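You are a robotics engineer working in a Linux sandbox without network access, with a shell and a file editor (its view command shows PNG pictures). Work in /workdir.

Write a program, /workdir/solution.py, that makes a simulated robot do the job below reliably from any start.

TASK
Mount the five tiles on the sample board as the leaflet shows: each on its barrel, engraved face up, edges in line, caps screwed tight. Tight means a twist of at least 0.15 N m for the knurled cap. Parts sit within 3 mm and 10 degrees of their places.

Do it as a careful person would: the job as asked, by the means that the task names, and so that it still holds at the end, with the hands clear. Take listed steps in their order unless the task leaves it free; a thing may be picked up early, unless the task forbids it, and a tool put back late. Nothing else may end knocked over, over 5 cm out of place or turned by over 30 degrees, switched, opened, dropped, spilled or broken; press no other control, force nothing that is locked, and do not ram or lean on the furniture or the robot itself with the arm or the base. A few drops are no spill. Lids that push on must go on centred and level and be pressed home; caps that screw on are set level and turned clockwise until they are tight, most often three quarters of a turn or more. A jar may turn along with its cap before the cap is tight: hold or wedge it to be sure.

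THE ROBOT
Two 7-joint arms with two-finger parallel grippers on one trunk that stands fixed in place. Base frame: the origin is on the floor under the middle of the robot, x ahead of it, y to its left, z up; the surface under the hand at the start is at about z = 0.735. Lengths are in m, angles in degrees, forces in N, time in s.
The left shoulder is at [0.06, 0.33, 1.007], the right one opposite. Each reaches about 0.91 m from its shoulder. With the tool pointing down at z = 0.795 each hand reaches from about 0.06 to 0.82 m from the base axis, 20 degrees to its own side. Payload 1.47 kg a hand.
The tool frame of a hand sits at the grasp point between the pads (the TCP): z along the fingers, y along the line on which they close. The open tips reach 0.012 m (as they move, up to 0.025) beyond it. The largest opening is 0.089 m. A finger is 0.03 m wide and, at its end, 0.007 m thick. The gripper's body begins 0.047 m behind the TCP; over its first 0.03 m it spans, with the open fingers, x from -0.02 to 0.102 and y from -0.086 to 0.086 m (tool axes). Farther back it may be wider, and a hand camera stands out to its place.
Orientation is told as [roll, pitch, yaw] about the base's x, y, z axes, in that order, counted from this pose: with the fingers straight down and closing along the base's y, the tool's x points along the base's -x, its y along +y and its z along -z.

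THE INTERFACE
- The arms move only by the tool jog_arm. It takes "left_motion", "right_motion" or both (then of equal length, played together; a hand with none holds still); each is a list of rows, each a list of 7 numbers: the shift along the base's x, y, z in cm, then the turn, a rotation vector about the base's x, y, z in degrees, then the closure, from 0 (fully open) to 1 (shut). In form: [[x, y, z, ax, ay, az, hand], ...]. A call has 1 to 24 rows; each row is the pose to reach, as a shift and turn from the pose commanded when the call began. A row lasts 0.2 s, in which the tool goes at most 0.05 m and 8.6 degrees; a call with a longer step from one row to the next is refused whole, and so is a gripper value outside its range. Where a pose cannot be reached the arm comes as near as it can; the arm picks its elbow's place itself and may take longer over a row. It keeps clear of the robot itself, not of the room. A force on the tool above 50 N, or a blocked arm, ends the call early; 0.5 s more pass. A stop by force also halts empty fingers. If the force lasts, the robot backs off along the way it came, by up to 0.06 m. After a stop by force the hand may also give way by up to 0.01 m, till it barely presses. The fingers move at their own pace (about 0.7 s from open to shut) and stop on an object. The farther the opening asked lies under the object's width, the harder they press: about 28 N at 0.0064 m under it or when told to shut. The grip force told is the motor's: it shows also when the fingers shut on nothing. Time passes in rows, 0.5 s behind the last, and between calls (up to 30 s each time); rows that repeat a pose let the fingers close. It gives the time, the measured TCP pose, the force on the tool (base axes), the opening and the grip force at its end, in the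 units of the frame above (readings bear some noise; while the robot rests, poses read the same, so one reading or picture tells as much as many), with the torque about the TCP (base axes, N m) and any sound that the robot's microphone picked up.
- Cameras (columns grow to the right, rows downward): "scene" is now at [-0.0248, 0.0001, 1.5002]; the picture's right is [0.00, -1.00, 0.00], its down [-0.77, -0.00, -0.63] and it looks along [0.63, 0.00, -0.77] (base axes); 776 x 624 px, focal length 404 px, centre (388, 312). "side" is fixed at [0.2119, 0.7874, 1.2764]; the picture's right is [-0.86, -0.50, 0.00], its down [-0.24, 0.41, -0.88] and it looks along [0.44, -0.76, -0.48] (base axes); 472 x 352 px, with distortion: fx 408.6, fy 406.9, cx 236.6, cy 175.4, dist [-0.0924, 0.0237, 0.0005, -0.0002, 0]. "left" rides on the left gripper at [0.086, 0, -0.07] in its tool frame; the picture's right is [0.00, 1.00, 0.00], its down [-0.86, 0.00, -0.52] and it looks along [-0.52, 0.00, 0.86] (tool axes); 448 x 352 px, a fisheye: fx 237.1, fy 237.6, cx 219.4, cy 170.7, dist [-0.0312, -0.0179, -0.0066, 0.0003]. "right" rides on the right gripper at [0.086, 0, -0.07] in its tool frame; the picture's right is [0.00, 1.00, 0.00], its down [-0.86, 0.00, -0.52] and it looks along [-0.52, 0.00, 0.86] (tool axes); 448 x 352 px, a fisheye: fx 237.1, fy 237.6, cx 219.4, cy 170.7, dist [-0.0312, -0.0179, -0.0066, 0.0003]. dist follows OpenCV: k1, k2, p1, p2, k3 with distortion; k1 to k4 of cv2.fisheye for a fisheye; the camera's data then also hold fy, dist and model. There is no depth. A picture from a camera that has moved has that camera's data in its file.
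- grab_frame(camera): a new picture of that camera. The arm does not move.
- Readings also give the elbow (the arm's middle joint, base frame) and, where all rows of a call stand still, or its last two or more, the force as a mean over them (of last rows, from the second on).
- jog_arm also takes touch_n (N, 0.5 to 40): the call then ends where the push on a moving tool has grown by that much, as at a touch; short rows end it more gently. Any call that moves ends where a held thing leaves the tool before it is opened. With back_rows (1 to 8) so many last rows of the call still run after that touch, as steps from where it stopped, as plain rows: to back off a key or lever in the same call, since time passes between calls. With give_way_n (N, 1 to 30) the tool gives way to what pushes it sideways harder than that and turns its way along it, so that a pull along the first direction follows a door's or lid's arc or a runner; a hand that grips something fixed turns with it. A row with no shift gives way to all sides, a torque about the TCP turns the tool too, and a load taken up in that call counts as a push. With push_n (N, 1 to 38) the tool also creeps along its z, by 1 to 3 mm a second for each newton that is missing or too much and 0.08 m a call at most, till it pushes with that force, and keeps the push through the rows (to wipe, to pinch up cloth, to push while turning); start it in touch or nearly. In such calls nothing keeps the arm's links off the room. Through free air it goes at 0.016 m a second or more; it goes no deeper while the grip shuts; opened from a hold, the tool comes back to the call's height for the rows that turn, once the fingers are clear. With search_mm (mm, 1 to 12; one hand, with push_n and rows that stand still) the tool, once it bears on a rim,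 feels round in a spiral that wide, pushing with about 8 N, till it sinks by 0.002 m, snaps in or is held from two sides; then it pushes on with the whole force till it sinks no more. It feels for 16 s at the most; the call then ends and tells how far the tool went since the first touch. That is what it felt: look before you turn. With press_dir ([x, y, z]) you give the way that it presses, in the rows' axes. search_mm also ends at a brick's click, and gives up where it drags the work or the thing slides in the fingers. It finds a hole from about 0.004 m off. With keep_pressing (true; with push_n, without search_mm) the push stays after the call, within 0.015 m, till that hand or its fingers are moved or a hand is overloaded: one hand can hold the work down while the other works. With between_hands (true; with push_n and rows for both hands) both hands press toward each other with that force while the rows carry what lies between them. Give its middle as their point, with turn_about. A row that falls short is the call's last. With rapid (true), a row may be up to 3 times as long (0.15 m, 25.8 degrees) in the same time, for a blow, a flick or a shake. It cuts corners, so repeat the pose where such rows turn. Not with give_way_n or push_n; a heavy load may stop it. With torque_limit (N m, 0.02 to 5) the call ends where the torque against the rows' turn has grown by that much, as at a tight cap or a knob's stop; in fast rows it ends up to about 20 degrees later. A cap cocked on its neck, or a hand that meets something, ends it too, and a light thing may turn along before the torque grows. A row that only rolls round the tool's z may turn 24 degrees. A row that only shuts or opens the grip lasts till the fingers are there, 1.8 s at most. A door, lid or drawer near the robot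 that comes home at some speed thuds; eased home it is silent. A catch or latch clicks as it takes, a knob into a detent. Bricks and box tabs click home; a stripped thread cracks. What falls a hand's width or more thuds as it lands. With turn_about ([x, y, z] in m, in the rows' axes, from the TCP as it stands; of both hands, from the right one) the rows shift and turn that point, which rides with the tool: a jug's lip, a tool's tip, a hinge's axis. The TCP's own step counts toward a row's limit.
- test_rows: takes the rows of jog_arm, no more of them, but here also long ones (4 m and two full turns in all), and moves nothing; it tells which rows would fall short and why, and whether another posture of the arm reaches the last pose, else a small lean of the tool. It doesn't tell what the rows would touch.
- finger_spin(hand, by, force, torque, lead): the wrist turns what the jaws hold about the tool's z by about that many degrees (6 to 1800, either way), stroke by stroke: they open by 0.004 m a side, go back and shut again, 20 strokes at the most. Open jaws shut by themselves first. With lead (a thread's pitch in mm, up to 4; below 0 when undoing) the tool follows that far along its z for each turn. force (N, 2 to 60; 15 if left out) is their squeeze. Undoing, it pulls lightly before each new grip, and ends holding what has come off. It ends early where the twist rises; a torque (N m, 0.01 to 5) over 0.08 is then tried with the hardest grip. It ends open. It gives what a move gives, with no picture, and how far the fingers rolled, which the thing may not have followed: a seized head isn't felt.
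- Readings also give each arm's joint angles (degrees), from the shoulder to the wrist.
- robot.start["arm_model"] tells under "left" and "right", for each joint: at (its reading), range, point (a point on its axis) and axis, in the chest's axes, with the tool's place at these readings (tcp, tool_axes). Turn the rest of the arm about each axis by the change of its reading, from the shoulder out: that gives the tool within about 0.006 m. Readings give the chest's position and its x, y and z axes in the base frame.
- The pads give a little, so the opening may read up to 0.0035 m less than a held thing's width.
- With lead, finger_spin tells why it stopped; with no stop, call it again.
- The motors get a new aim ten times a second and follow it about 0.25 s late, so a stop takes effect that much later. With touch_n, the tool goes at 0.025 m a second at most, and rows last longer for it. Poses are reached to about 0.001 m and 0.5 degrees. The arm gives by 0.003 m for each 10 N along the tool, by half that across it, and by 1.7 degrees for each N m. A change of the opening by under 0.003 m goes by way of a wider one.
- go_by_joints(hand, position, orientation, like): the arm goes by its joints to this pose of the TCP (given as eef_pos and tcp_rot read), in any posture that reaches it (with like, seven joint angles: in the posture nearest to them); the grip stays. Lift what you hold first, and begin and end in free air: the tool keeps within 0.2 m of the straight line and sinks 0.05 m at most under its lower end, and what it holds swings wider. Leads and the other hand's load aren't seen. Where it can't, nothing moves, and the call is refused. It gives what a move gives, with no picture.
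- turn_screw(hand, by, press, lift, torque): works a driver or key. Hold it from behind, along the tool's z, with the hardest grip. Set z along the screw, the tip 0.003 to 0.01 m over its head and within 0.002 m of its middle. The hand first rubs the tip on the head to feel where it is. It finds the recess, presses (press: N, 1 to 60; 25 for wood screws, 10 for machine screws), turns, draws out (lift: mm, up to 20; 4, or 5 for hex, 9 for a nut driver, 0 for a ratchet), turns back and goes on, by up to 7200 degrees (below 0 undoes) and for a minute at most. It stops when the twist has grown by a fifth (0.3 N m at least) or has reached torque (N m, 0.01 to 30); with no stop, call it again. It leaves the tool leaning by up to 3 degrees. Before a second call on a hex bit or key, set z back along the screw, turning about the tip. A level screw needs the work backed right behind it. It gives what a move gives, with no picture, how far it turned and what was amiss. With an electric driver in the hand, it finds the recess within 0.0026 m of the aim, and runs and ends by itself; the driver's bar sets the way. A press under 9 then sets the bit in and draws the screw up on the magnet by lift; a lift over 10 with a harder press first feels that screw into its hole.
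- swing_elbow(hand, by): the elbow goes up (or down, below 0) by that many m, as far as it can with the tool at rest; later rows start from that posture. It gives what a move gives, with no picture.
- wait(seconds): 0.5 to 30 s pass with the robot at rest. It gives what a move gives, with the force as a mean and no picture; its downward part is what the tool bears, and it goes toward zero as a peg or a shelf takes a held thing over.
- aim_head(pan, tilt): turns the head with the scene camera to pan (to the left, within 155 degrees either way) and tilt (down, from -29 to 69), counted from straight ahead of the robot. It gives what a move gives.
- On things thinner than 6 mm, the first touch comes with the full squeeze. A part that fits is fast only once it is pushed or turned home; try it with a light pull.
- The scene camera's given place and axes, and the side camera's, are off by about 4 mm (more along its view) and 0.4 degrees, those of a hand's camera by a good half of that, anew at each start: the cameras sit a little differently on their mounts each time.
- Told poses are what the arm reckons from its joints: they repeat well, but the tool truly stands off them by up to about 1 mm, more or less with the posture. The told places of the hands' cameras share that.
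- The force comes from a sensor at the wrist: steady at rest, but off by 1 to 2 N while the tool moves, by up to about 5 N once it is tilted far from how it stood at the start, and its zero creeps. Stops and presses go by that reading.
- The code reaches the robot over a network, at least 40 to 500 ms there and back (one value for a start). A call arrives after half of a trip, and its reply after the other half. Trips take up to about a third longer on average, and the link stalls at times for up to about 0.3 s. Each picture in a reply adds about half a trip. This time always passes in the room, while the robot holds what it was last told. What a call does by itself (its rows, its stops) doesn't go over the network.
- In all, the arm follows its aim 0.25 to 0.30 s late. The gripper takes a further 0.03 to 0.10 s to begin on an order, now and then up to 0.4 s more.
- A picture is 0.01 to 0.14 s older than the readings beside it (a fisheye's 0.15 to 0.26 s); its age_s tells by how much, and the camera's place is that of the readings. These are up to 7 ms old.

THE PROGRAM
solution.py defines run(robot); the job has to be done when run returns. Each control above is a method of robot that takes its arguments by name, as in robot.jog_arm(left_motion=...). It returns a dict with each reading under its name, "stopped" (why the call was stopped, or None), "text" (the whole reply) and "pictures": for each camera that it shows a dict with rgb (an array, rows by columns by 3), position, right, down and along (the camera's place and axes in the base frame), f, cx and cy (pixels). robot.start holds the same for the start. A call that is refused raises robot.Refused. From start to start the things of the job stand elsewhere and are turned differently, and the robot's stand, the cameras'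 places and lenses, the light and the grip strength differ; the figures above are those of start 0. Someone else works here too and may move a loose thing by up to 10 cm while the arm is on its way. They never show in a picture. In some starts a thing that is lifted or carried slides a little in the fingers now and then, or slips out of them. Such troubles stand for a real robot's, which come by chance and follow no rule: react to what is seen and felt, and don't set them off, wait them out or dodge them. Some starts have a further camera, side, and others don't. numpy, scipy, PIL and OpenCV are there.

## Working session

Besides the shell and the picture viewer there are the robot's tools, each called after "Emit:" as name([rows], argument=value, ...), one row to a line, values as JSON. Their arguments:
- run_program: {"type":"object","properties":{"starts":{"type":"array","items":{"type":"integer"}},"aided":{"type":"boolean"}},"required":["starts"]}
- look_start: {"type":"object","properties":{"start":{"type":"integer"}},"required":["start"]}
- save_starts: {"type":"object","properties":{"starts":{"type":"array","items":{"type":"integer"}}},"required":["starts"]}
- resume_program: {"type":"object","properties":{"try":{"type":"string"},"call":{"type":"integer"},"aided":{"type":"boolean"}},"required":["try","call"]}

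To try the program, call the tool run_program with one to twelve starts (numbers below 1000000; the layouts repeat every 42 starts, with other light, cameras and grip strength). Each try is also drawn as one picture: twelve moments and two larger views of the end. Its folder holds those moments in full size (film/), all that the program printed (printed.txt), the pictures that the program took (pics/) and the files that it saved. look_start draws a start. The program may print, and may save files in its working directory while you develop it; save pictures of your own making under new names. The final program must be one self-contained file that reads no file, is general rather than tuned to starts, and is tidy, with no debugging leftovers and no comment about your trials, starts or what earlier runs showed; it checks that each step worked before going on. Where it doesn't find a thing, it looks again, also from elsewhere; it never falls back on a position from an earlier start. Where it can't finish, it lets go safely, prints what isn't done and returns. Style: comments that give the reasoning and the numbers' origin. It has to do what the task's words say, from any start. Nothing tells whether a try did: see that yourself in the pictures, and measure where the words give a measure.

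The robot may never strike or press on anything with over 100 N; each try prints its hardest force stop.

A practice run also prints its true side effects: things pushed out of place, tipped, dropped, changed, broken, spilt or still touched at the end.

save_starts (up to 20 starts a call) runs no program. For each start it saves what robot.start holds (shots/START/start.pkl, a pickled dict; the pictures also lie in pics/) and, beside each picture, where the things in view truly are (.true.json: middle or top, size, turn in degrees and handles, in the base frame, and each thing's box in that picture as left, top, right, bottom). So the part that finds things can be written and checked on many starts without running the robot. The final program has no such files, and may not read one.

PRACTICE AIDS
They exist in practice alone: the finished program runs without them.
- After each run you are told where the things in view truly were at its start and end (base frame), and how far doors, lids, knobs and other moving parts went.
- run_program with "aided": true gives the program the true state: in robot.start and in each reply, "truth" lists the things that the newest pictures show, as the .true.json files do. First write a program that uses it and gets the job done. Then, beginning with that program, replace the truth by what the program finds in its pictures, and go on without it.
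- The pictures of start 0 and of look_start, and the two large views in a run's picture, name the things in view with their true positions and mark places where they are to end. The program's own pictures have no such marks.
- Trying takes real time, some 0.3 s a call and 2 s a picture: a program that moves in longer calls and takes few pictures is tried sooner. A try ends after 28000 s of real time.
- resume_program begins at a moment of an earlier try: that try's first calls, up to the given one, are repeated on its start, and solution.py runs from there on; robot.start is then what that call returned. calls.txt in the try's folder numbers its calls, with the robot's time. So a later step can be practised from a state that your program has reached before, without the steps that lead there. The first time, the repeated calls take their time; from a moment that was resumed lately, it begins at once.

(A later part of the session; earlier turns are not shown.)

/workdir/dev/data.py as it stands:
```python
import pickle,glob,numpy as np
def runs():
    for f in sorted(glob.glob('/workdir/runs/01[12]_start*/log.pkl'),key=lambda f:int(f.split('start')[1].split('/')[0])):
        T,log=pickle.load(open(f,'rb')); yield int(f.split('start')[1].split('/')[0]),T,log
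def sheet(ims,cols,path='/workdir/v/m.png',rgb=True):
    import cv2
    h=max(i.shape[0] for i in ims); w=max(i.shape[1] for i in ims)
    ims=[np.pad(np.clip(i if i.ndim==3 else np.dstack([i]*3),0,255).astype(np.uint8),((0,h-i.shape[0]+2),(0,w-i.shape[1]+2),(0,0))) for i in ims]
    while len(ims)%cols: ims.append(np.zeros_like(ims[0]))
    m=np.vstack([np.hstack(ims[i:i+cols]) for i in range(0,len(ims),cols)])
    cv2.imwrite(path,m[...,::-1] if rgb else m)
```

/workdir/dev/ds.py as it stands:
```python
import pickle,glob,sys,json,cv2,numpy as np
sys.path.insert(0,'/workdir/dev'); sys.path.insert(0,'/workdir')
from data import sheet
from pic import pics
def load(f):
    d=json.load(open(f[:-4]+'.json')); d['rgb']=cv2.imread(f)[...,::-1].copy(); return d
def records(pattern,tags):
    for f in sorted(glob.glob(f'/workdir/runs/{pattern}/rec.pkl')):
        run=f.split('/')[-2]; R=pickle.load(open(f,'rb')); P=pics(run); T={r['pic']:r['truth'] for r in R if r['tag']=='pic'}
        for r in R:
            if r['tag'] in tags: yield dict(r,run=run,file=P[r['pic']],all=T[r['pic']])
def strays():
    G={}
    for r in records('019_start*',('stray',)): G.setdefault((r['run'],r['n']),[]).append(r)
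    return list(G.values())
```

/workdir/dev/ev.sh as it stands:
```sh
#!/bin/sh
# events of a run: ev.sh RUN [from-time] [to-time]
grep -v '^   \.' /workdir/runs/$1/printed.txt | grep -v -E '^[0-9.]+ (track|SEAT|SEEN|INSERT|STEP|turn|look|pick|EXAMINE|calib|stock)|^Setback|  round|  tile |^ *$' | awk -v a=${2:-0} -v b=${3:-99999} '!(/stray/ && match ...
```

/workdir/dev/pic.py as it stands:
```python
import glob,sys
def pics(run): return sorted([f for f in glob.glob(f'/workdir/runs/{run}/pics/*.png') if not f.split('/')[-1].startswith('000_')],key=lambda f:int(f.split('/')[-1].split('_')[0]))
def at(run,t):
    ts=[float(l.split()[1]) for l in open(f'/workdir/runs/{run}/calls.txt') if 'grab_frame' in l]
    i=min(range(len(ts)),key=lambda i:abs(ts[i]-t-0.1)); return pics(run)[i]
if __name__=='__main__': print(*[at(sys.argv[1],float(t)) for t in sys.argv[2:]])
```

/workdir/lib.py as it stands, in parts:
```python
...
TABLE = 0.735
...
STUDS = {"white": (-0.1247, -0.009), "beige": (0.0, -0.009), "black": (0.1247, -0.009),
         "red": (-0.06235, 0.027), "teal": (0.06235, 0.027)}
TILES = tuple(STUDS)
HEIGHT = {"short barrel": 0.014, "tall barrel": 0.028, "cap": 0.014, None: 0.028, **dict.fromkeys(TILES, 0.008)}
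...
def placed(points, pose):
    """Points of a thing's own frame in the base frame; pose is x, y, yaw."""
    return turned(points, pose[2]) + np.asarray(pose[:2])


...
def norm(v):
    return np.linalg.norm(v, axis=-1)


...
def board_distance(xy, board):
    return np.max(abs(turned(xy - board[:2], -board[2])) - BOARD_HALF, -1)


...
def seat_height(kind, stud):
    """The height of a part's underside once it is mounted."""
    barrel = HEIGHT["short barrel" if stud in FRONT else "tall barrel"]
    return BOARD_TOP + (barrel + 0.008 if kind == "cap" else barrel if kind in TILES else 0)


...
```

```bash
cd /workdir; awk '($1+0>=121 && $1+0<=232)' runs/026_start224/printed.txt | cut -c1-180; echo; awk '($1=="." && $2>=875 && $2<=925) || ($1+0>=875 && $1+0<=1000)' runs/026_start227/printed.txt | cut -c1-180; cd dev; python3 - <<'E'
from pic import at
import cv2,numpy as np
a=[at('026_start224',t) for t in (149,152,154,225)]+[at('026_start227',t) for t in (907,909.5,943,946)]
print(a)
im=[cv2.resize(cv2.imread(f),(448,352)) for f in a]
cv2.imwrite('/workdir/v/m.png',np.vstack([np.hstack(im[:4]),np.hstack(im[4:])]))
E
```

```text
121.4 DROPPED short barrel t 1 (((0.582, 0.007, 0.761), 90))
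121.4 SETBACK the short barrel has slipped out of the fingers
130.0 STEP (short barrel, beige)
142.9 calib right [0.60 -0.00 265.28] [0.87 1.93 -1.77 1.69 1.05 0.52] 472 0.998
142.9 stock [0.60 -0.00 265.28] [0.77 0.05 -7.78] ((white, [0.6100 0.2440]), (black, [0.6440 -0.3120]), (beige, [0.7740 -0.2960]), (red, [0.5600 0.3720]), (teal, [0.5820 0.5200]), 
151.8 EXAMINE short barrel [0.5915 -0.1280] 3
151.8   stray short barrel score 0.281 [0.6724 -0.0354 0.7634] [177.72 90.00 7.75]
159.4 EXAMINE short barrel [0.4844 -0.2804] 3
159.4   round [0.5457 -0.2940] cap [0.5509 0.4338 0.6860] lying 0.364 r 10.105 raised -0.048 rough 0.025
159.4   round [0.4620 -0.3675] short barrel [0.7516 0.4356 0.6194] lying 0.507 r 11.683 raised 0.549 rough 2.338
159.4   stray short barrel score 0.270 [0.4749 -0.3642 0.7440] [344.13 90.00 24.43]
167.5 EXAMINE short barrel [0.6018 -0.0034] 3
167.5   stray short barrel score 0.392 [0.5828 0.0072 0.7626] [172.24 90.00 -10.98]
181.4 EXAMINE short barrel [0.6121 0.1211] 3
181.4   stray short barrel score 0.250 [0.7301 0.0381 0.7456] [249.64 90.00 16.52]
191.6   round [0.4626 -0.3682] short barrel [0.8376 0.4026 0.5948] lying 0.394 r 11.739 raised 1.180 rough 2.917
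191.6   round [0.5316 -0.4511] short barrel [0.4461 0.3902 0.4449] lying 0.390 r 12.455 raised 0.022 rough 0.042
191.6   round [0.5462 -0.2971] short barrel [0.4313 0.3147 0.4247] lying 0.358 r 12.055 raised -0.016 rough 0.021
191.6 look short barrel [0.4617 -0.3679] -> (short barrel, [0.9420 -0.2863]) ((cap, [0.5316 -0.4511]), (cap, [0.5462 -0.2971]))
191.6 pick right short barrel gap 0.059 swing 0.000 lean 0
201.3 track [-0.1270 -0.1734 0.0511] raised -0.147 187 0.979 [0.1099 0.2102]
206.4 INSERT short barrel beige sink 5.400 err [0.0587 0.1743] [0.3000 -0.2000 0.1000]
209.0 SEAT short barrel beige 23.100
211.6 track [-0.4588 -0.0986 0.0687] raised -0.048 178 1.000 [0.1120 0.2089]
216.8 INSERT short barrel beige sink 5.801 err [0.1184 0.3836] [0.6000 0.6000 0.4000]
219.2 SEAT short barrel beige 23.099
221.7 track [-0.1786 0.0666 0.0031] raised -0.061 178 1.000 [0.1119 0.2093]
226.8 INSERT short barrel beige sink 5.701 err [0.1970 0.3175] [0.3000 -0.3000 0.9000]
229.3 SEAT short barrel beige 23.299
229.3 SETBACK the short barrel does not go onto its stud

   . 875.5 l jog 3 {} [0.4905 0.6679 0.8355] h50 l-0.1 w0.0660 F [-0.2, 0.3, -0.5] Mz 0.0 J7 20.9 
875.5   tile teal [0.49 0.66 54.39] agree 0.774 168 raised 0.978 lines 0.109 marks 0.199
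875.5 look teal [0.4900 0.6680] -> (teal, [-1.07 -5.24]) ()
875.5 pick left teal gap 0.039 swing 16.587 lean 0
   . 876.6 l jog 1 {} [0.4890 0.6627 0.8099] h55 l-0.2 w0.0660 F [-0.3, -0.1, -0.1] Mz -0.01 J7 26.8 
   . 879.5 l jog 11 {'touch_n': 5} [0.4888 0.6622 0.7590] h54 l0.1 w0.0660 F [-0.4, 0.1, -0.4] Mz 0.01 J7 28.4 
   . 881.0 l jog 1 {} [0.4888 0.6622 0.7593] h54 l0.1 w0.0541 F [-0.4, 0.3, 0.0] Mz 0.01 J7 28.4 
   . 882.2 l jog 2 {} [0.4891 0.6623 0.8366] h54 l0.2 w0.0541 F [-0.2, 0.3, -0.4] Mz 0.0 J7 25.9 
   . 885.4 l jog 12 {} [0.4284 0.3292 0.8647] h-30 l-0.3 w0.0541 F [-0.3, 0.2, -0.6] Mz 0.0 J7 -40.3 
885.4 track [0.0858 0.1292 -0.0014] raised -0.063 104 1.000 [0.1664 0.3553]
885.4 SEEN tall barrel teal 0.554 [-0.75 -0.75 0.00 0.00 0.00 -30.00]
   . 887.1 l jog 2 {} [0.4756 0.3146 0.8324] h-29 l0.1 w0.0000 F [-0.3, 0.4, -0.2] Mz 0.0 J7 -24.0 stopped in row 2 (left hand): the held thing left the tool; the commanded pose is
887.1 SETBACK the teal has slipped out of the fingers
   . 888.1 l jog 1 {} [0.4756 0.3146 0.8324] h-29 l0.1 w0.0121 F [-0.3, 0.3, -0.2] Mz 0.0 J7 -24.0 
   . 888.9 l jog 1 {} [0.4755 0.3147 0.8359] h-29 l0.1 w0.0121 F [-0.2, 0.4, -0.1] Mz -0.01 J7 -24.8 
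   . 890.3 l jog 3 {} [0.4750 0.3145 0.9303] h-29 l0.1 w0.0121 F [-0.3, 0.3, -0.3] Mz 0.0 J7 -35.6 
   . 892.7 l park [0.2495 0.5202 1.0001] h90 l0.1 w0.0121 F [-0.2, 0.1, 0.0] Mz -0.01 J7 44.7 
892.7 STEP (teal, teal)
   . 896.2 l jog 10 {} [0.4836 0.2221 0.8802] h71 l-0.1 w0.0887 F [-0.3, 0.1, -0.1] Mz -0.01 J7 85.5 
   . 899.3 l jog 12 {} [0.4570 0.2676 0.8796] h-9 l-0.1 w0.0887 F [-0.2, 0.3, -0.3] Mz 0.0 J7 -4.0 
   . 902.4 l jog 12 {} [0.4962 0.3013 0.8798] h-89 l0.1 w0.0887 F [-0.3, 0.4, 0.1] Mz 0.0 J7 -85.0 
902.4 calib left [0.50 0.25 90.57] [0.53 0.81 -6.06 -4.85 -1.24 -0.82] 419 0.995
902.4 stock [0.50 0.25 90.57] [0.79 0.16 -11.25] ((cap, [0.6430 0.0938]), (cap, [0.6354 0.4687]), (cap, [0.4992 0.5741]), (cap, [0.5792 -0.0558]), (None, [0.4582 0.7739]), (None, [
   . 906.6 l jog 14 {} [0.4338 0.4303 0.8657] h6 l12.3 w0.0887 F [-0.5, 0.0, 0.2] Mz 0.0 J7 -22.3 
   . 908.2 l jog 4 {} [0.4465 0.3108 0.8649] h6 l11.7 w0.0887 F [-0.3, 0.7, -0.1] Mz -0.03 J7 -2.8 
   . 909.5 l jog 3 {} [0.4654 0.3731 0.8649] h6 l12.1 w0.0887 F [-0.1, 0.3, -0.1] Mz -0.02 J7 -9.8 
909.5 EXAMINE teal [0.5015 0.3770] 3
909.5   round [0.4666 0.3215] cap [0.0842 0.0888 0.0918] lying 0.212 r 10.383 raised -0.047 rough 0.428
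909.5   round [0.4707 0.3068] tall barrel [0.0331 0.1388 0.0331] lying 0.149 r 11.850 raised -0.242 rough 0.820
909.5   round [0.4942 0.3642] tall barrel [0.1777 0.2696 0.2039] lying 0.258 r 11.961 raised 0.138 rough 0.493
909.5   round [0.4655 0.3428] tall barrel [0.1233 0.2191 0.1654] lying 0.251 r 11.840 raised -0.082 rough 0.313
909.5   round [0.4982 0.3261] tall barrel [0.1112 0.1321 0.1029] lying 0.177 r 11.600 raised -0.274 rough 0.398
909.5   stray teal score 0.576 [0.4863 0.3447 0.7701] [66.05 37.22 27.71]
909.5 GRASP left teal [0.4863 0.3447] 0.760 [0.2455 0.5528 0.7963] swing 37.491 lean 0 width 0.054 gap 0.007
   . 913.7 l jog 6 {} [0.4870 0.3445 0.8408] h39 l-0.2 w0.0680 F [-0.6, 0.2, -0.2] Mz 0.0 J7 40.9 
   . 916.7 l jog 12 {'touch_n': 4} [0.4869 0.3440 0.7838] h39 l-0.2 w0.0680 F [0.0, 0.4, 0.0] Mz 0.01 J7 50.4 
   . 918.5 l jog 1 {} [0.4867 0.3441 0.7845] h39 l-0.1 w0.0541 F [-0.3, 0.0, 0.2] Mz 0.0 J7 50.3 
   . 919.7 l jog 2 {} [0.4866 0.3439 0.8316] h39 l0.1 w0.0000 F [-0.2, 0.2, 0.0] Mz 0.0 J7 42.5 stopped in row 2 (left hand): the held thing left the tool; the commanded pose is no
919.7 SETBACK the teal has slipped out of the fingers
   . 920.7 l jog 1 {} [0.4867 0.3439 0.8316] h39 l0.1 w0.0121 F [-0.1, 0.1, 0.3] Mz -0.01 J7 42.5 
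   . 921.5 l jog 1 {} [0.4866 0.3441 0.8360] h39 l0.2 w0.0121 F [-0.5, 0.3, -0.2] Mz 0.0 J7 41.8 
   . 923.6 l jog 3 {} [0.4868 0.3453 0.9293] h39 l0.1 w0.0121 F [-0.4, 0.4, 0.0] Mz -0.01 J7 32.4 
925.4 STEP (teal, teal)
935.3 calib left [0.50 0.25 90.57] [0.63 0.96 -5.77 -4.22 -1.61 -1.03] 422 0.957
935.3 stock [0.50 0.25 90.57] [0.79 0.16 -11.25] ((cap, [0.6430 0.0938]), (cap, [0.6354 0.4687]), (cap, [0.4992 0.5741]), (cap, [0.5792 -0.0558]), (None, [0.4582 0.7739]), (None, [
943.2 EXAMINE teal [0.5015 0.3771] 3
943.2   round [0.4709 0.3095] tall barrel [0.1566 0.2020 0.1858] lying 0.196 r 11.676 raised -0.459 rough 1.514
943.2   stray teal score 0.310 [0.5437 0.3946 0.7500] [107.64 0.00 14.38]
949.5 EXAMINE teal [0.5027 0.2521] 3
949.5   round [0.4727 0.3138] tall barrel [0.1672 0.2842 0.1616] lying 0.220 r 11.744 raised -0.234 rough 0.471
949.5   round [0.4892 0.1717] tall barrel [0.1634 0.2316 0.1420] lying 0.244 r 12.126 raised -0.149 rough 0.296
949.5   round [0.4857 0.1842] cap [0.1804 0.1500 0.1819] lying 0.236 r 11.046 raised 0.070 rough 0.562
949.5   round [0.4741 0.2043] tall barrel [0.0514 0.0934 0.0545] lying 0.215 r 11.821 raised -0.061 rough 0.627
949.5   round [0.4747 0.1631] tall barrel [0.0310 0.0505 0.0484] lying 0.131 r 11.486 raised -0.068 rough 0.378
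949.5   round [0.4576 0.2006] cap [0.0950 0.0717 0.1338] lying 0.212 r 10.585 raised 0.011 rough 0.371
949.5   round [0.4527 0.1947] tall barrel [0.1667 0.1999 0.1862] lying 0.221 r 11.654 raised -0.102 rough 0.311
949.5   round [0.4581 0.1543] cap [0.0403 0.0677 0.0921] lying 0.133 r 10.548 raised 0.010 rough 0.260
949.5   round [0.4505 0.1704] tall barrel [0.1684 0.2023 0.1888] lying 0.246 r 11.560 raised 0.428 rough 0.346
949.5   round [0.4513 0.1711] tall barrel [0.1619 0.1799 0.1361] lying 0.238 r 12.394 raised 0.260 rough 0.375
949.5   stray teal score 0.255 [0.4639 0.2341 0.7500] [84.12 0.00 5.62]
958.2 EXAMINE teal [0.5040 0.1271] 3
958.2   round [0.4880 0.2136] tall barrel [0.1074 0.1155 0.1148] lying 0.181 r 11.471 raised 0.122 rough 0.266
958.2   round [0.4866 0.1985] cap [0.2521 0.1090 0.2741] lying 0.299 r 11.090 raised -0.004 rough 0.343
958.2   round [0.4745 0.1772] tall barrel [0.0339 0.1427 0.0289] lying 0.188 r 11.585 raised 0.167 rough 0.382
958.2   round [0.4584 0.1858] cap [0.0974 0.0181 0.1156] lying 0.180 r 10.883 raised 0.031 rough 0.694
958.2   round [0.4409 0.2004] cap [0.1345 0.1287 0.1507] lying 0.220 r 10.619 raised -0.298 rough 0.250
958.2   round [0.4520 0.2156] tall barrel [0.1566 0.2278 0.1612] lying 0.214 r 11.684 raised -0.189 rough 0.360
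958.2   stray teal score 0.320 [0.5469 0.1103 0.7500] [225.60 0.00 68.67]
971.6 EXAMINE teal [0.4950 -0.0100] 3
971.6   round [0.5777 -0.0566] cap [0.5234 0.3639 0.6149] lying 0.388 r 9.987 raised -0.100 rough 0.025
971.6   stray teal score 0.263 [0.5210 0.0922 0.7951] [215.10 24.65 24.42]
982.5 EXAMINE teal [0.4622 0.7778] 3
982.5   stray teal score 0.185 [0.5421 0.8141 0.7632] [269.45 90.00 35.80]
997.8 calib left [0.50 0.25 90.57] [1.02 1.20 -5.82 -3.86 -1.35 -0.94] 422 0.957
997.8 stock [0.50 0.25 90.57] [0.79 0.16 -11.31] ((None, [0.4720 -0.2734]), (None, [0.5744 -0.0588]), (None, [0.4956 0.5691]), (None, [0.6315 0.4648]), (None, [0.4602 0.7739]), (No
['/workdir/runs/026_start224/pics/113_right.png', '/workdir/runs/026_start224/pics/117_right.png', '/workdir/runs/026_start224/pics/119_right.png', '/workdir/runs/026_start224/pics/171_right.png', '/workdir/runs/026_start227/pics/687_left.png', '/workdir/runs/026_start227/pics/691_left.png', '/workdir/runs/026_start227/pics/712_left.png', '/workdir/runs/026_start227/pics/714_left.png']
```

View /workdir/v/m.png

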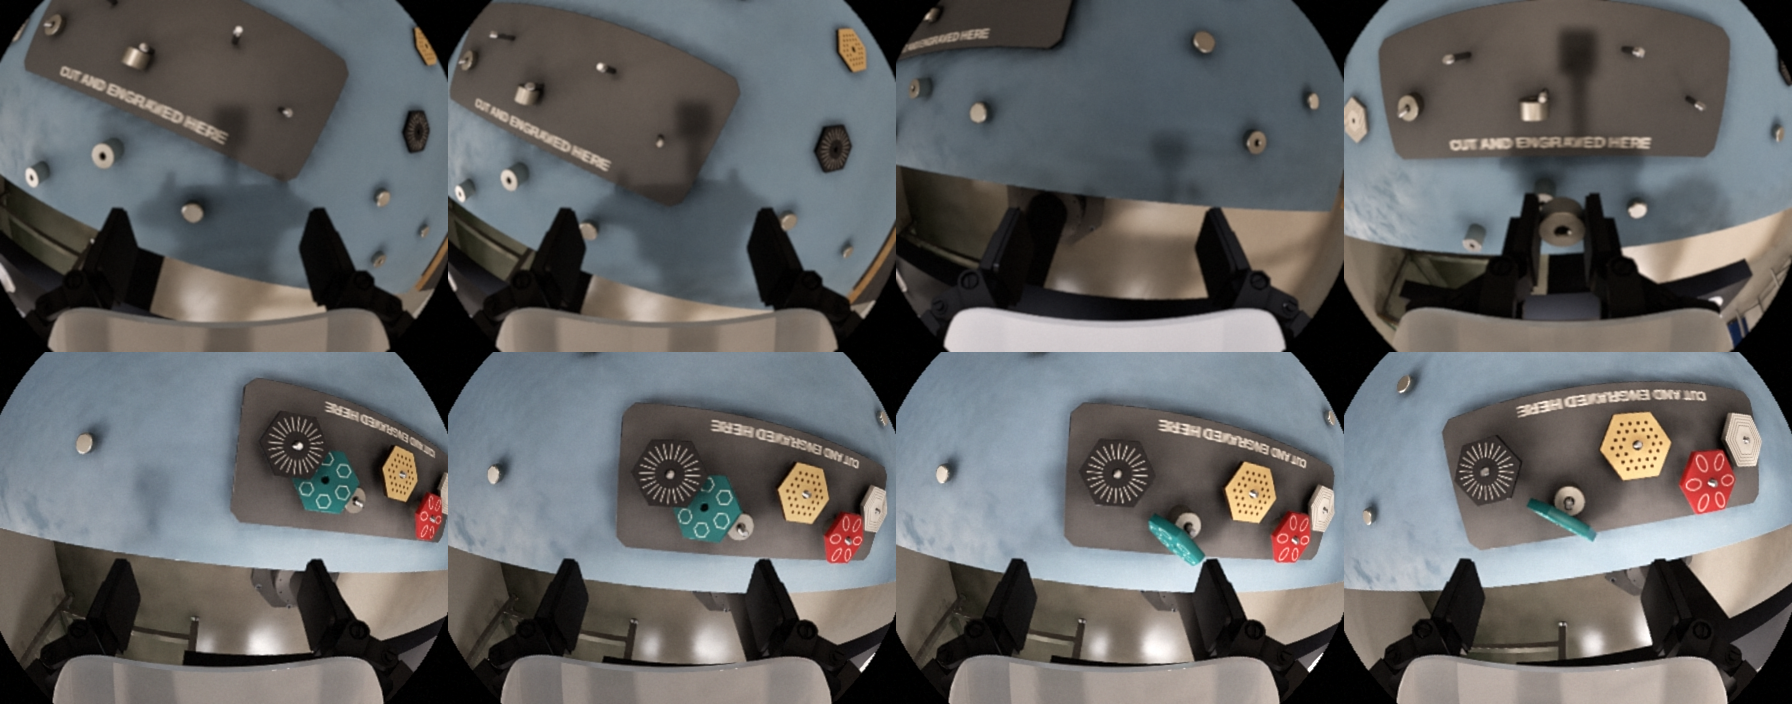

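```bash
cd /workdir; for s in 225 229; do echo ==== $s; W=150 sh dev/ev.sh 026_start$s 650 | grep -v -E 'DOWN|TWIST|SEARCH' | head -75; done; grep -E 'limit at 50' runs/026_start225/printed.txt | cut -c1-250
```

```text
==== 225
DROP MODE {('tall barrel', 'red'), ('cap', 'red'), ('cap', 'white'), ('short barrel', 'white'), ('cap', 'beige'), ('red', 'red'), ('black', 'black')}
660.8 put down black [0.6300 -0.1600] lean 0 above 2.664 [-7.30 43.80 28.60 95.60 -26.40 47.60 16.60] : the force on the tool changed by as mu
670.1   stray black score 0.422 [0.6264 -0.1771 0.7360] [150.52 0.00 49.75]
731.0 put down red [0.7500 0.3650] lean 27 above 2.345 [-19.60 46.90 16.60 96.40 -39.30 13.60 28.40]  the force on the tool changed by as muc
748.7 DROPPED red t 0.519 (((0.717, 0.296, 0.747), 19))
748.7 SETBACK the red has slipped out of the fingers
783.6   stray red score 0.743 [0.7166 0.2968 0.7474] [80.81 19.06 37.95]
793.7 DRAG red [0.7166 0.2968] 0.737 [0.0522 0.3223 0.9452] way [0.0000 0.0500] touched True 16.623
796.7   dragged [0.00 50.45 5.32] [0.3000 -0.2000 0.2000]
806.6   stray red score 0.785 [0.7160 0.2969 0.7492] [85.32 21.00 92.40]
806.6 GRASP left red [0.7160 0.2969] 0.739 [0.0292 0.3572 0.9336] swing 60.455 lean 0 width 0.054 gap -0.005
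816.2   touch above 5.155
828.3 SETBACK the red has slipped out of the fingers
984.4 DROPPED cap t 1 (((0.655, 0.237, 0.778), 0))
984.4 SETBACK the cap has slipped out of the fingers
1136.6 put down cap [0.5700 -0.1300] lean 0 above 1.533 [1.90 33.70 21.00 109.50 -18.10 39.90 12.20] : the force on the tool changed by as mu
1158.2 DROPPED cap t 0.073 (((0.654, 0.237, 0.782), 90), ((0.573, -0.128, 0.742), 0))
1158.2 SETBACK the cap has slipped out of the fingers
1323.5 put down cap [0.5850 -0.1300] lean 0 above 2.133 [1.70 35.90 21.00 105.80 -18.10 41.40 12.00] : the force on the tool changed by as mu
1347.0 DROPPED cap t 0.391 (((0.654, 0.236, 0.782), 90), ((0.347, 0.867, 0.012), 98))
1347.0 SETBACK the cap has slipped out of the fingers
1960.4 GRASP left red [0.7070 0.1720] 0.777 [0.0000 0.0000 1.0000] swing -18.540 lean 0 width 0.054 gap 0.015
1981.2 put down red [0.5250 0.1700] lean 0 above 2.164 [-11.40 27.70 30.10 123.00 -23.50 34.60 16.30]  the force on the tool changed by as muc
1984.2 GRASP left teal [0.7021 0.0474] 0.777 [0.0000 0.0000 1.0000] swing -8.507 lean 0 width 0.054 gap 0.015
1999.8 put down teal [0.5250 0.0500] lean 0 above 1.964 [0.80 36.30 32.40 110.30 -28.50 41.50 18.90]  the force on the tool changed by as muc
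2002.6 SETBACK a cap may have rolled under a back tile
Giving up: no cap is to be found
Not done: cap for the red tile, cap for the teal tile
==== 229
DROP MODE {('cap', 'white'), ('cap', 'red'), ('black', 'black'), ('short barrel', 'black'), ('red', 'red'), ('cap', 'beige'), ('tall barrel', 'red')}
727.3 DROPPED cap t 0.045 (((0.331, 0.109, 0.742), 0))
727.3 SETBACK the cap has slipped out of the fingers
814.0 DROPPED cap t 0.425 (((0.425, 0.288, 0.756), 180))
814.0 SETBACK the cap has slipped out of the fingers
918.7 DROPPED cap t 0.496 (((0.425, 0.289, 0.756), 180), ((0.362, -0.048, 0.742), 180))
918.7 SETBACK the cap has slipped out of the fingers
1022.6 GRASP right cap [0.3611 -0.0491] 0.735 [-0.0000 -0.0000 -1.0000] swing -3.011 lean -12 width 0.022 gap 0.018
1039.5 put down cap [0.4200 -0.0700] lean 62 above 4.139 [41.60 51.30 -5.00 157.50 0.50 -90.60 4.60] : the force on the tool changed by as mu
1054.7   stray cap score 0.551 [0.4060 -0.0689 0.7464] [216.56 90.00 19.19]
1054.7 GRASP right cap [0.4060 -0.0689] 0.736 [0.8032 0.5957 -0.0000] swing -0.479 lean -12 width 0.022 gap 0.041
1072.3 put down cap [0.4650 -0.0550] lean 62 above 2.031 [42.70 49.40 -8.20 150.90 -0.30 -81.70 6.90] : the force on the tool changed by as mu
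1613.1 SETBACK the cap does not come off
1616.4 PARK REFUSED [0.3645 0.0836 0.9294] [-14.30 41.50 84.30 107.90 -43.60 72.80 -98.40]
Giving up: no cap is to be found
Not done: cap for the teal tile
   . 602.0 r jog 1 {} [0.7210 -0.1806 0.7671] h-15 l0.3 w0.0000 F [-0.4, 0.2, 0.6] Mz 0.01 J7 38.0 stopped in row 1 (right hand): the force on the tool passed its limit at 50 N (the readings are from after the stop); the commanded pose is now the mea
```

```bash
cd /workdir; awk '($1=="." && $2>=588 && $2<=604) || ($1+0>=560 && $1+0<=604)' runs/026_start225/printed.txt | cut -c1-180; echo;  awk '($1=="." && $2>=1585 && $2<=1615) || ($1+0>=1545 && $1+0<=1615)' runs/026_start229/printed.txt | cut -c1-180; grep -E '^[0-9.]+ +(EXAMINE|stray)' runs/026_start225/printed.txt | awk '$1>984 && $1<1100' ; grep -E '^[0-9.]+ +(EXAMINE|stray)' runs/026_start229/printed.txt | awk '$1>814 && $1<900'; cd dev; python3 - <<'E'
from pic import at
import cv2,numpy as np,re
def ex(run,t0,t1): return [float(l.split()[0]) for l in open(f'/workdir/runs/{run}/printed.txt') if ' EXAMINE ' in l and t0<float(l.split()[0])<t1]
a=[at('026_start225',t) for t in ex('026_start225',984,1100)[:1]+ex('026_start225',1158,1300)[:3]]+[at('026_start229',t) for t in ex('026_start229',814,1000)[:4]]
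im=[cv2.resize(cv2.imread(f),(448,352)) for f in a]
cv2.imwrite('/workdir/v/m.png',np.vstack([np.hstack(im[:4]),np.hstack(im[4:])]))
E
```

```text
561.6 STEP (black, black)
576.8 calib left [0.68 0.11 267.88] [0.24 1.06 -0.06 -2.02 2.11 1.22] 472 0.985
576.8 stock [0.68 0.11 267.88] [0.84 0.06 -17.53] ((red, [0.8780 0.3380]), (teal, [0.4840 0.3900]), (cap, [0.4660 0.2948]), (cap, [0.6642 0.5954]), (cap, [0.5402 -0.2099]), (cap, [
   . 589.3 r jog 4 {} [0.6625 -0.2400 0.8652] h14 l12.1 w0.0888 F [-0.7, 0.3, -0.5] Mz 0.0 J7 7.8 
   . 591.5 r jog 3 {} [0.6724 -0.1746 0.8651] h14 l12.1 w0.0888 F [-0.6, 0.2, -0.3] Mz -0.02 J7 14.9 
591.5 EXAMINE black [0.7074 -0.1663] 3
591.5   tile black [0.71 -0.17 44.80] agree 0.992 252 raised -1.030 lines 0.132 marks 0.318
591.5   stray black score 0.490 [0.7187 -0.1807 0.7360] [270.32 0.00 15.17]
591.5 GRASP right black [0.7187 -0.1807] 0.735 [0.0000 0.0000 1.0000] swing -27.272 lean 0 width 0.054 gap 0.014
   . 595.7 r jog 6 {} [0.7190 -0.1803 0.8412] h-15 l0.0 w0.0680 F [0.0, 0.1, -0.1] Mz 0.01 J7 36.3 
   . 600.1 r jog 17 {'touch_n': 4} [0.7200 -0.1801 0.7614] h-14 l0.2 w0.0684 F [-0.5, 0.2, 3.6] Mz 0.03 J7 37.8 
   . 602.0 r jog 1 {} [0.7210 -0.1806 0.7671] h-15 l0.3 w0.0000 F [-0.4, 0.2, 0.6] Mz 0.01 J7 38.0 stopped in row 1 (right hand): the force on the tool passed its limit at 50 N (th
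602.0 SETBACK the fingers did not close on the black
   . 603.4 r jog 1 {} [0.7219 -0.1810 0.7679] h-15 l0.3 w0.0120 F [0.0, -0.2, 1.8] Mz 0.01 J7 37.9 

1548.0 turn red -540 [-0.3000 0.4000 0.0000] -136.696 138.304 False
1559.5 turn red -275 [-0.4000 -0.4000 0.3000] -136.696 138.304 False
1569.3 turn red -540 [-0.30 -0.20 1.60] -136.696 138.304 False
1580.3 turn red -275 [0.1000 0.7000 0.0000] -136.696 138.304 False
   . 1585.4 r jog 12 {} [0.4128 0.1476 0.8260] h-84 l-0.4 w0.0336 F [0.1, 0.8, -0.3] Mz 0.01 J7 146.5 
   . 1586.2 r jog 1 {} [0.4121 0.1477 0.8172] h-83 l0.1 w0.0336 F [0.2, 0.7, 0.1] Mz 0.01 J7 146.9 
   . 1587.3 r jog 1 {} [0.4121 0.1476 0.8172] h-84 l0.1 w0.0211 F [0.4, 0.5, 0.0] Mz 0.0 J7 146.9 
   . 1590.3 r jog 12 {} [0.4128 0.1480 0.8180] h-178 l0.4 w0.0216 F [0.4, -0.1, 1.5] Mz 0.01 J7 -97.6 
1590.3 turn red -540 [0.40 -0.10 1.50] -136.696 138.304 False
   . 1591.5 r jog 5 {'touch_n': 3} [0.4128 0.1480 0.8180] h-178 l0.4 w0.0216 F [0.1, 0.0, -0.8] Mz 0.03 J7 -97.6 stopped in row 3 (right hand): the force on the tool changed by as 
   . 1592.5 r jog 1 {} [0.4127 0.1482 0.8182] h-178 l0.3 w0.0336 F [0.2, 0.5, -0.5] Mz 0.01 J7 -97.8 
   . 1593.4 r jog 1 {} [0.4126 0.1478 0.8246] h-178 l-0.2 w0.0336 F [0.3, 0.6, -0.2] Mz 0.0 J7 -97.6 
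   . 1596.4 r jog 12 {} [0.4119 0.1488 0.8254] h-83 l-0.3 w0.0336 F [0.3, 0.6, -0.2] Mz 0.01 J7 146.1 
   . 1597.2 r jog 1 {} [0.4115 0.1478 0.8156] h-83 l0.3 w0.0336 F [0.3, 0.8, 0.2] Mz 0.01 J7 146.5 
   . 1598.5 r jog 1 {} [0.4117 0.1478 0.8157] h-83 l0.3 w0.0216 F [0.4, 0.8, 0.1] Mz -0.01 J7 146.6 
   . 1601.5 r jog 12 {} [0.4127 0.1477 0.8167] h-168 l0.3 w0.0216 F [0.0, -0.2, -0.1] Mz -0.2 J7 -107.1 
1601.5 turn red -275 [0.0000 -0.2000 -0.1000] -136.696 138.304 False
   . 1603.1 r jog 1 {} [0.4124 0.1479 0.8168] h-168 l0.3 w0.0336 F [0.3, 0.6, -0.3] Mz 0.01 J7 -107.6 
   . 1603.9 r jog 1 {} [0.4122 0.1475 0.8255] h-168 l-0.2 w0.0336 F [0.4, 1.0, -0.1] Mz 0.0 J7 -107.4 
   . 1607.0 r jog 12 {} [0.4130 0.1474 0.8255] h-83 l-0.1 w0.0336 F [0.3, 0.7, 0.0] Mz 0.01 J7 146.9 
   . 1607.8 r jog 1 {} [0.4118 0.1484 0.8170] h-83 l0.0 w0.0336 F [0.3, 0.9, 0.0] Mz 0.01 J7 146.8 
   . 1608.9 r jog 1 {} [0.4119 0.1484 0.8170] h-83 l0.0 w0.0211 F [0.5, 1.0, -0.2] Mz -0.03 J7 146.9 
   . 1611.9 r jog 12 {} [0.4124 0.1478 0.8178] h-178 l0.1 w0.0216 F [-0.9, -1.3, 0.3] Mz 0.0 J7 -97.8 
1611.9 turn red -540 [-0.90 -1.30 0.30] -136.696 138.304 False
   . 1613.1 r jog 5 {'touch_n': 3} [0.4126 0.1478 0.8185] h-178 l0.1 w0.0216 F [0.1, 0.6, -0.2] Mz 0.0 J7 -97.8 stopped in row 3 (right hand): the force on the tool changed by as m
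1613.1 SETBACK the cap does not come off
   . 1614.2 r jog 1 {} [0.4124 0.1479 0.8178] h-178 l0.1 w0.0336 F [0.1, 0.9, -0.1] Mz 0.01 J7 -97.7 
   . 1615.0 r jog 1 {} [0.4122 0.1475 0.8352] h-178 l0.0 w0.0336 F [0.2, 0.6, 0.2] Mz 0.01 J7 -98.3 
1016.5 EXAMINE cap [0.5637 0.2655] 3
1016.5   stray cap score 0.326 [0.6192 0.1946 0.7591] [172.78 90.00 -16.34]
1026.2 EXAMINE cap [0.4658 0.2947] 3
1026.2   stray cap score 0.251 [0.4232 0.2046 0.7459] [184.26 90.00 41.36]
1035.3 EXAMINE cap [0.6824 0.2361] 3
1035.3   stray cap score 0.396 [0.6545 0.2376 0.7782] [404.67 0.00 -60.84]
1045.6 EXAMINE cap [0.6778 0.1112] 3
1045.6   stray cap score 0.326 [0.6873 0.0644 0.7930] [115.62 90.00 10.33]
1065.0 EXAMINE cap [0.6731 -0.0137] 3
1065.0   stray cap score 0.354 [0.6871 0.0318 0.7950] [240.52 90.00 4.91]
842.1 EXAMINE cap [0.4337 0.3361] 3
842.1   stray cap score 0.363 [0.4290 0.2684 0.7930] [182.09 90.00 56.22]
848.8 EXAMINE cap [0.4376 0.2112] 3
848.8   stray cap score 0.349 [0.4296 0.2735 0.7930] [177.63 90.00 39.73]
857.3 EXAMINE cap [0.4196 0.4258] 3
857.3   stray cap score 0.297 [0.4236 0.3444 0.7790] [188.93 90.00 44.52]
864.0 EXAMINE cap [0.4415 0.0863] 3
864.0   stray cap score 0.308 [0.4295 0.1380 0.7880] [76.51 0.00 49.90]
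```

View /workdir/v/m.png

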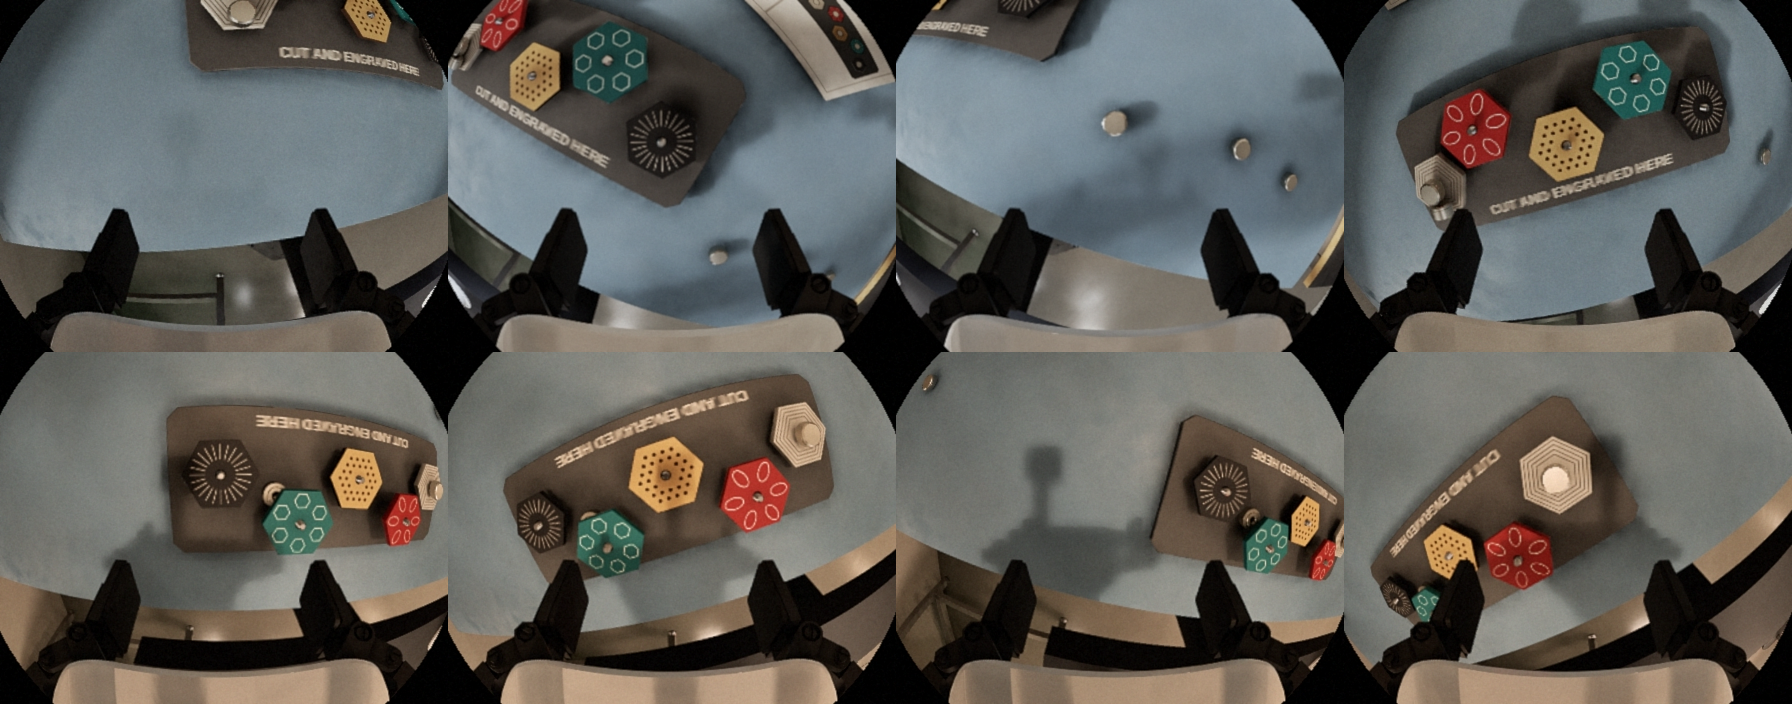

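```bash
cd /workdir/dev; cat > x9.py <<'E'
from ds import *
from lib import *
import re
out=[]
for r in records(sys.argv[1],('examine',)):
    run=r['run']
    if not out or out[-1].get('run')!=run or 1:
        L=globals().setdefault('LL',{}).setdefault(run,None) or [l for l in open(f'/workdir/runs/{run}/printed.txt') if ' stray ' in l]; LL[run]=L
    l=[l for l in L if abs(float(l.split()[0])-r['t'])<0.06]
    if not l: continue
    l=l[0]; sc=float(re.search(r'score (\S+)',l)[1]); p=np.array(l.split('[')[1].split(']')[0].split(),float); a=np.array(l.split('[')[2].split(']')[0].split(),float)
    name={'cap':'knurled cap'}.get(r['kind'],r['kind']+' tile' if r['kind'] in TILES else r['kind'])
    T=[t for t in r['all'] if t['name']==name and not any(norm(np.array(t['centre'])-np.r_[placed(STUDS[st],r['board']),seat_height(k,st)+HEIGHT[k]/2])<0.007 for k,st in r['mounted'])]
    hit=any(norm(np.array(t['centre'])-p)<0.008 for t in T)
    amiss=[(t['centre'],t['tilt']) for t in T if abs(np.array(t['centre'][:2])-r['centre']).max()<0.085 and (t['centre'][2]>TABLE+HEIGHT[r['kind']]/2+0.002 or 10<t['tilt']<170)]
    out.append(dict(run=run,t=r['t'],kind=r['kind'],sc=sc,p=p,a=a,hit=hit,amiss=amiss,onboard=board_distance(p[:2],r['board'])<0.01))
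pickle.dump(out,open('/tmp/x9.pkl','wb'))
for name,f in (('cap',lambda k:k=='cap'),('barrel',lambda k:'barrel' in k),('tile',lambda k:k in TILES)):
    O=[o for o in out if f(o['kind'])]; print(name,len(O))
    print('  true',np.sort([o['sc'] for o in O if o['hit']])[:25])
    for ob in (True,False):
        s=np.array([o['sc'] for o in O if not o['hit'] and o['onboard']==ob]); print('  false onboard',ob,len(s),np.percentile(s,[50,75,90,95,99,100]).round(2))
    seen=set()
    for o in O:
        if not o['hit'] and o['amiss'] and (o['run'],str(o['amiss'])) not in seen: seen.add((o['run'],str(o['amiss']))); print('   missed',o['run'],round(o['t']),o['kind'],o['sc'],o['p'],o['amiss'])
E
python3 x9.py '02[456]_start*'; grep -n -E ' 161[0-2]\.| 1609\.| 1608\.' ../runs/026_start229/calls.txt | cut -c1-120
```

```text
cap 748
  true [0.25  0.25  0.25  0.25  0.25  0.25  0.25  0.25  0.25  0.25  0.25  0.25
 0.25  0.25  0.25  0.25  0.25  0.25  0.255 0.279 0.326 0.327 0.338 0.349
 0.351]
  false onboard True 300 [0.33 0.36 0.38 0.41 0.49 0.72]
  false onboard False 331 [0.25 0.29 0.33 0.36 0.45 0.55]
   missed 024_start186 1108 cap 0.33 [0.6168 0.076  0.774 ] [([0.617, 0.172, 0.76], 90)]
   missed 024_start186 1225 cap 0.321 [0.651  0.1533 0.7903] [([0.616, 0.173, 0.76], 90)]
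   missed 024_start203 1218 cap 0.419 [ 0.4736 -0.0835  0.7378] [([0.52, -0.013, 0.746], 90)]
   missed 024_start204 978 cap 0.296 [ 0.6025 -0.0196  0.7758] [([0.618, 0.031, 0.777], 122)]
   missed 025_start203 1010 cap 0.355 [0.6226 0.1669 0.7629] [([0.618, 0.139, 0.756], 0)]
   missed 026_start225 1236 cap 0.333 [0.7231 0.1801 0.7937] [([0.654, 0.237, 0.782], 90)]
   missed 026_start225 1440 cap 0.337 [0.6812 0.201  0.7581] [([0.654, 0.236, 0.782], 90)]
   missed 026_start229 842 cap 0.363 [0.429  0.2684 0.793 ] [([0.425, 0.288, 0.756], 180)]
   missed 026_start229 968 cap 0.339 [0.4307 0.2771 0.7929] [([0.425, 0.289, 0.756], 180)]
barrel 312
  true [0.25  0.25  0.255 0.266 0.331 0.342 0.388 0.392 0.403 0.405 0.406 0.41
 0.412 0.412 0.419 0.493 0.515 0.565 0.578 0.588 0.59  0.592 0.595 0.596
 0.608]
  false onboard True 75 [0.28 0.3  0.35 0.39 0.42 0.43]
  false onboard False 179 [0.3  0.38 0.46 0.49 0.52 0.53]
   missed 025_start205 2276 tall barrel 0.381 [0.627  0.1201 0.78  ] [([0.621, 0.135, 0.763], 0)]
tile 372
  true [0.25  0.25  0.25  0.25  0.25  0.25  0.25  0.25  0.25  0.254 0.26  0.261
 0.265 0.269 0.269 0.278 0.278 0.28  0.281 0.281 0.281 0.282 0.282 0.283
 0.283]
  false onboard True 122 [0.29 0.31 0.33 0.34 0.41 0.52]
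  false onboard False 119 [0.25 0.32 0.41 0.45 0.84 0.86]
   missed 024_start201 617 teal 0.268 [0.595  0.1958 0.7902] [([0.547, 0.042, 0.776], 90)]
   missed 025_start184 310 white 0.268 [0.4353 0.5009 0.7606] [([0.409, 0.6, 0.762], 90)]
   missed 026_start227 943 teal 0.31 [0.5437 0.3946 0.75  ] [([0.461, 0.32, 0.775], 70)]
1116:1116 1608.9 s jog_arm
1117:1117 1611.9 s jog_arm
```

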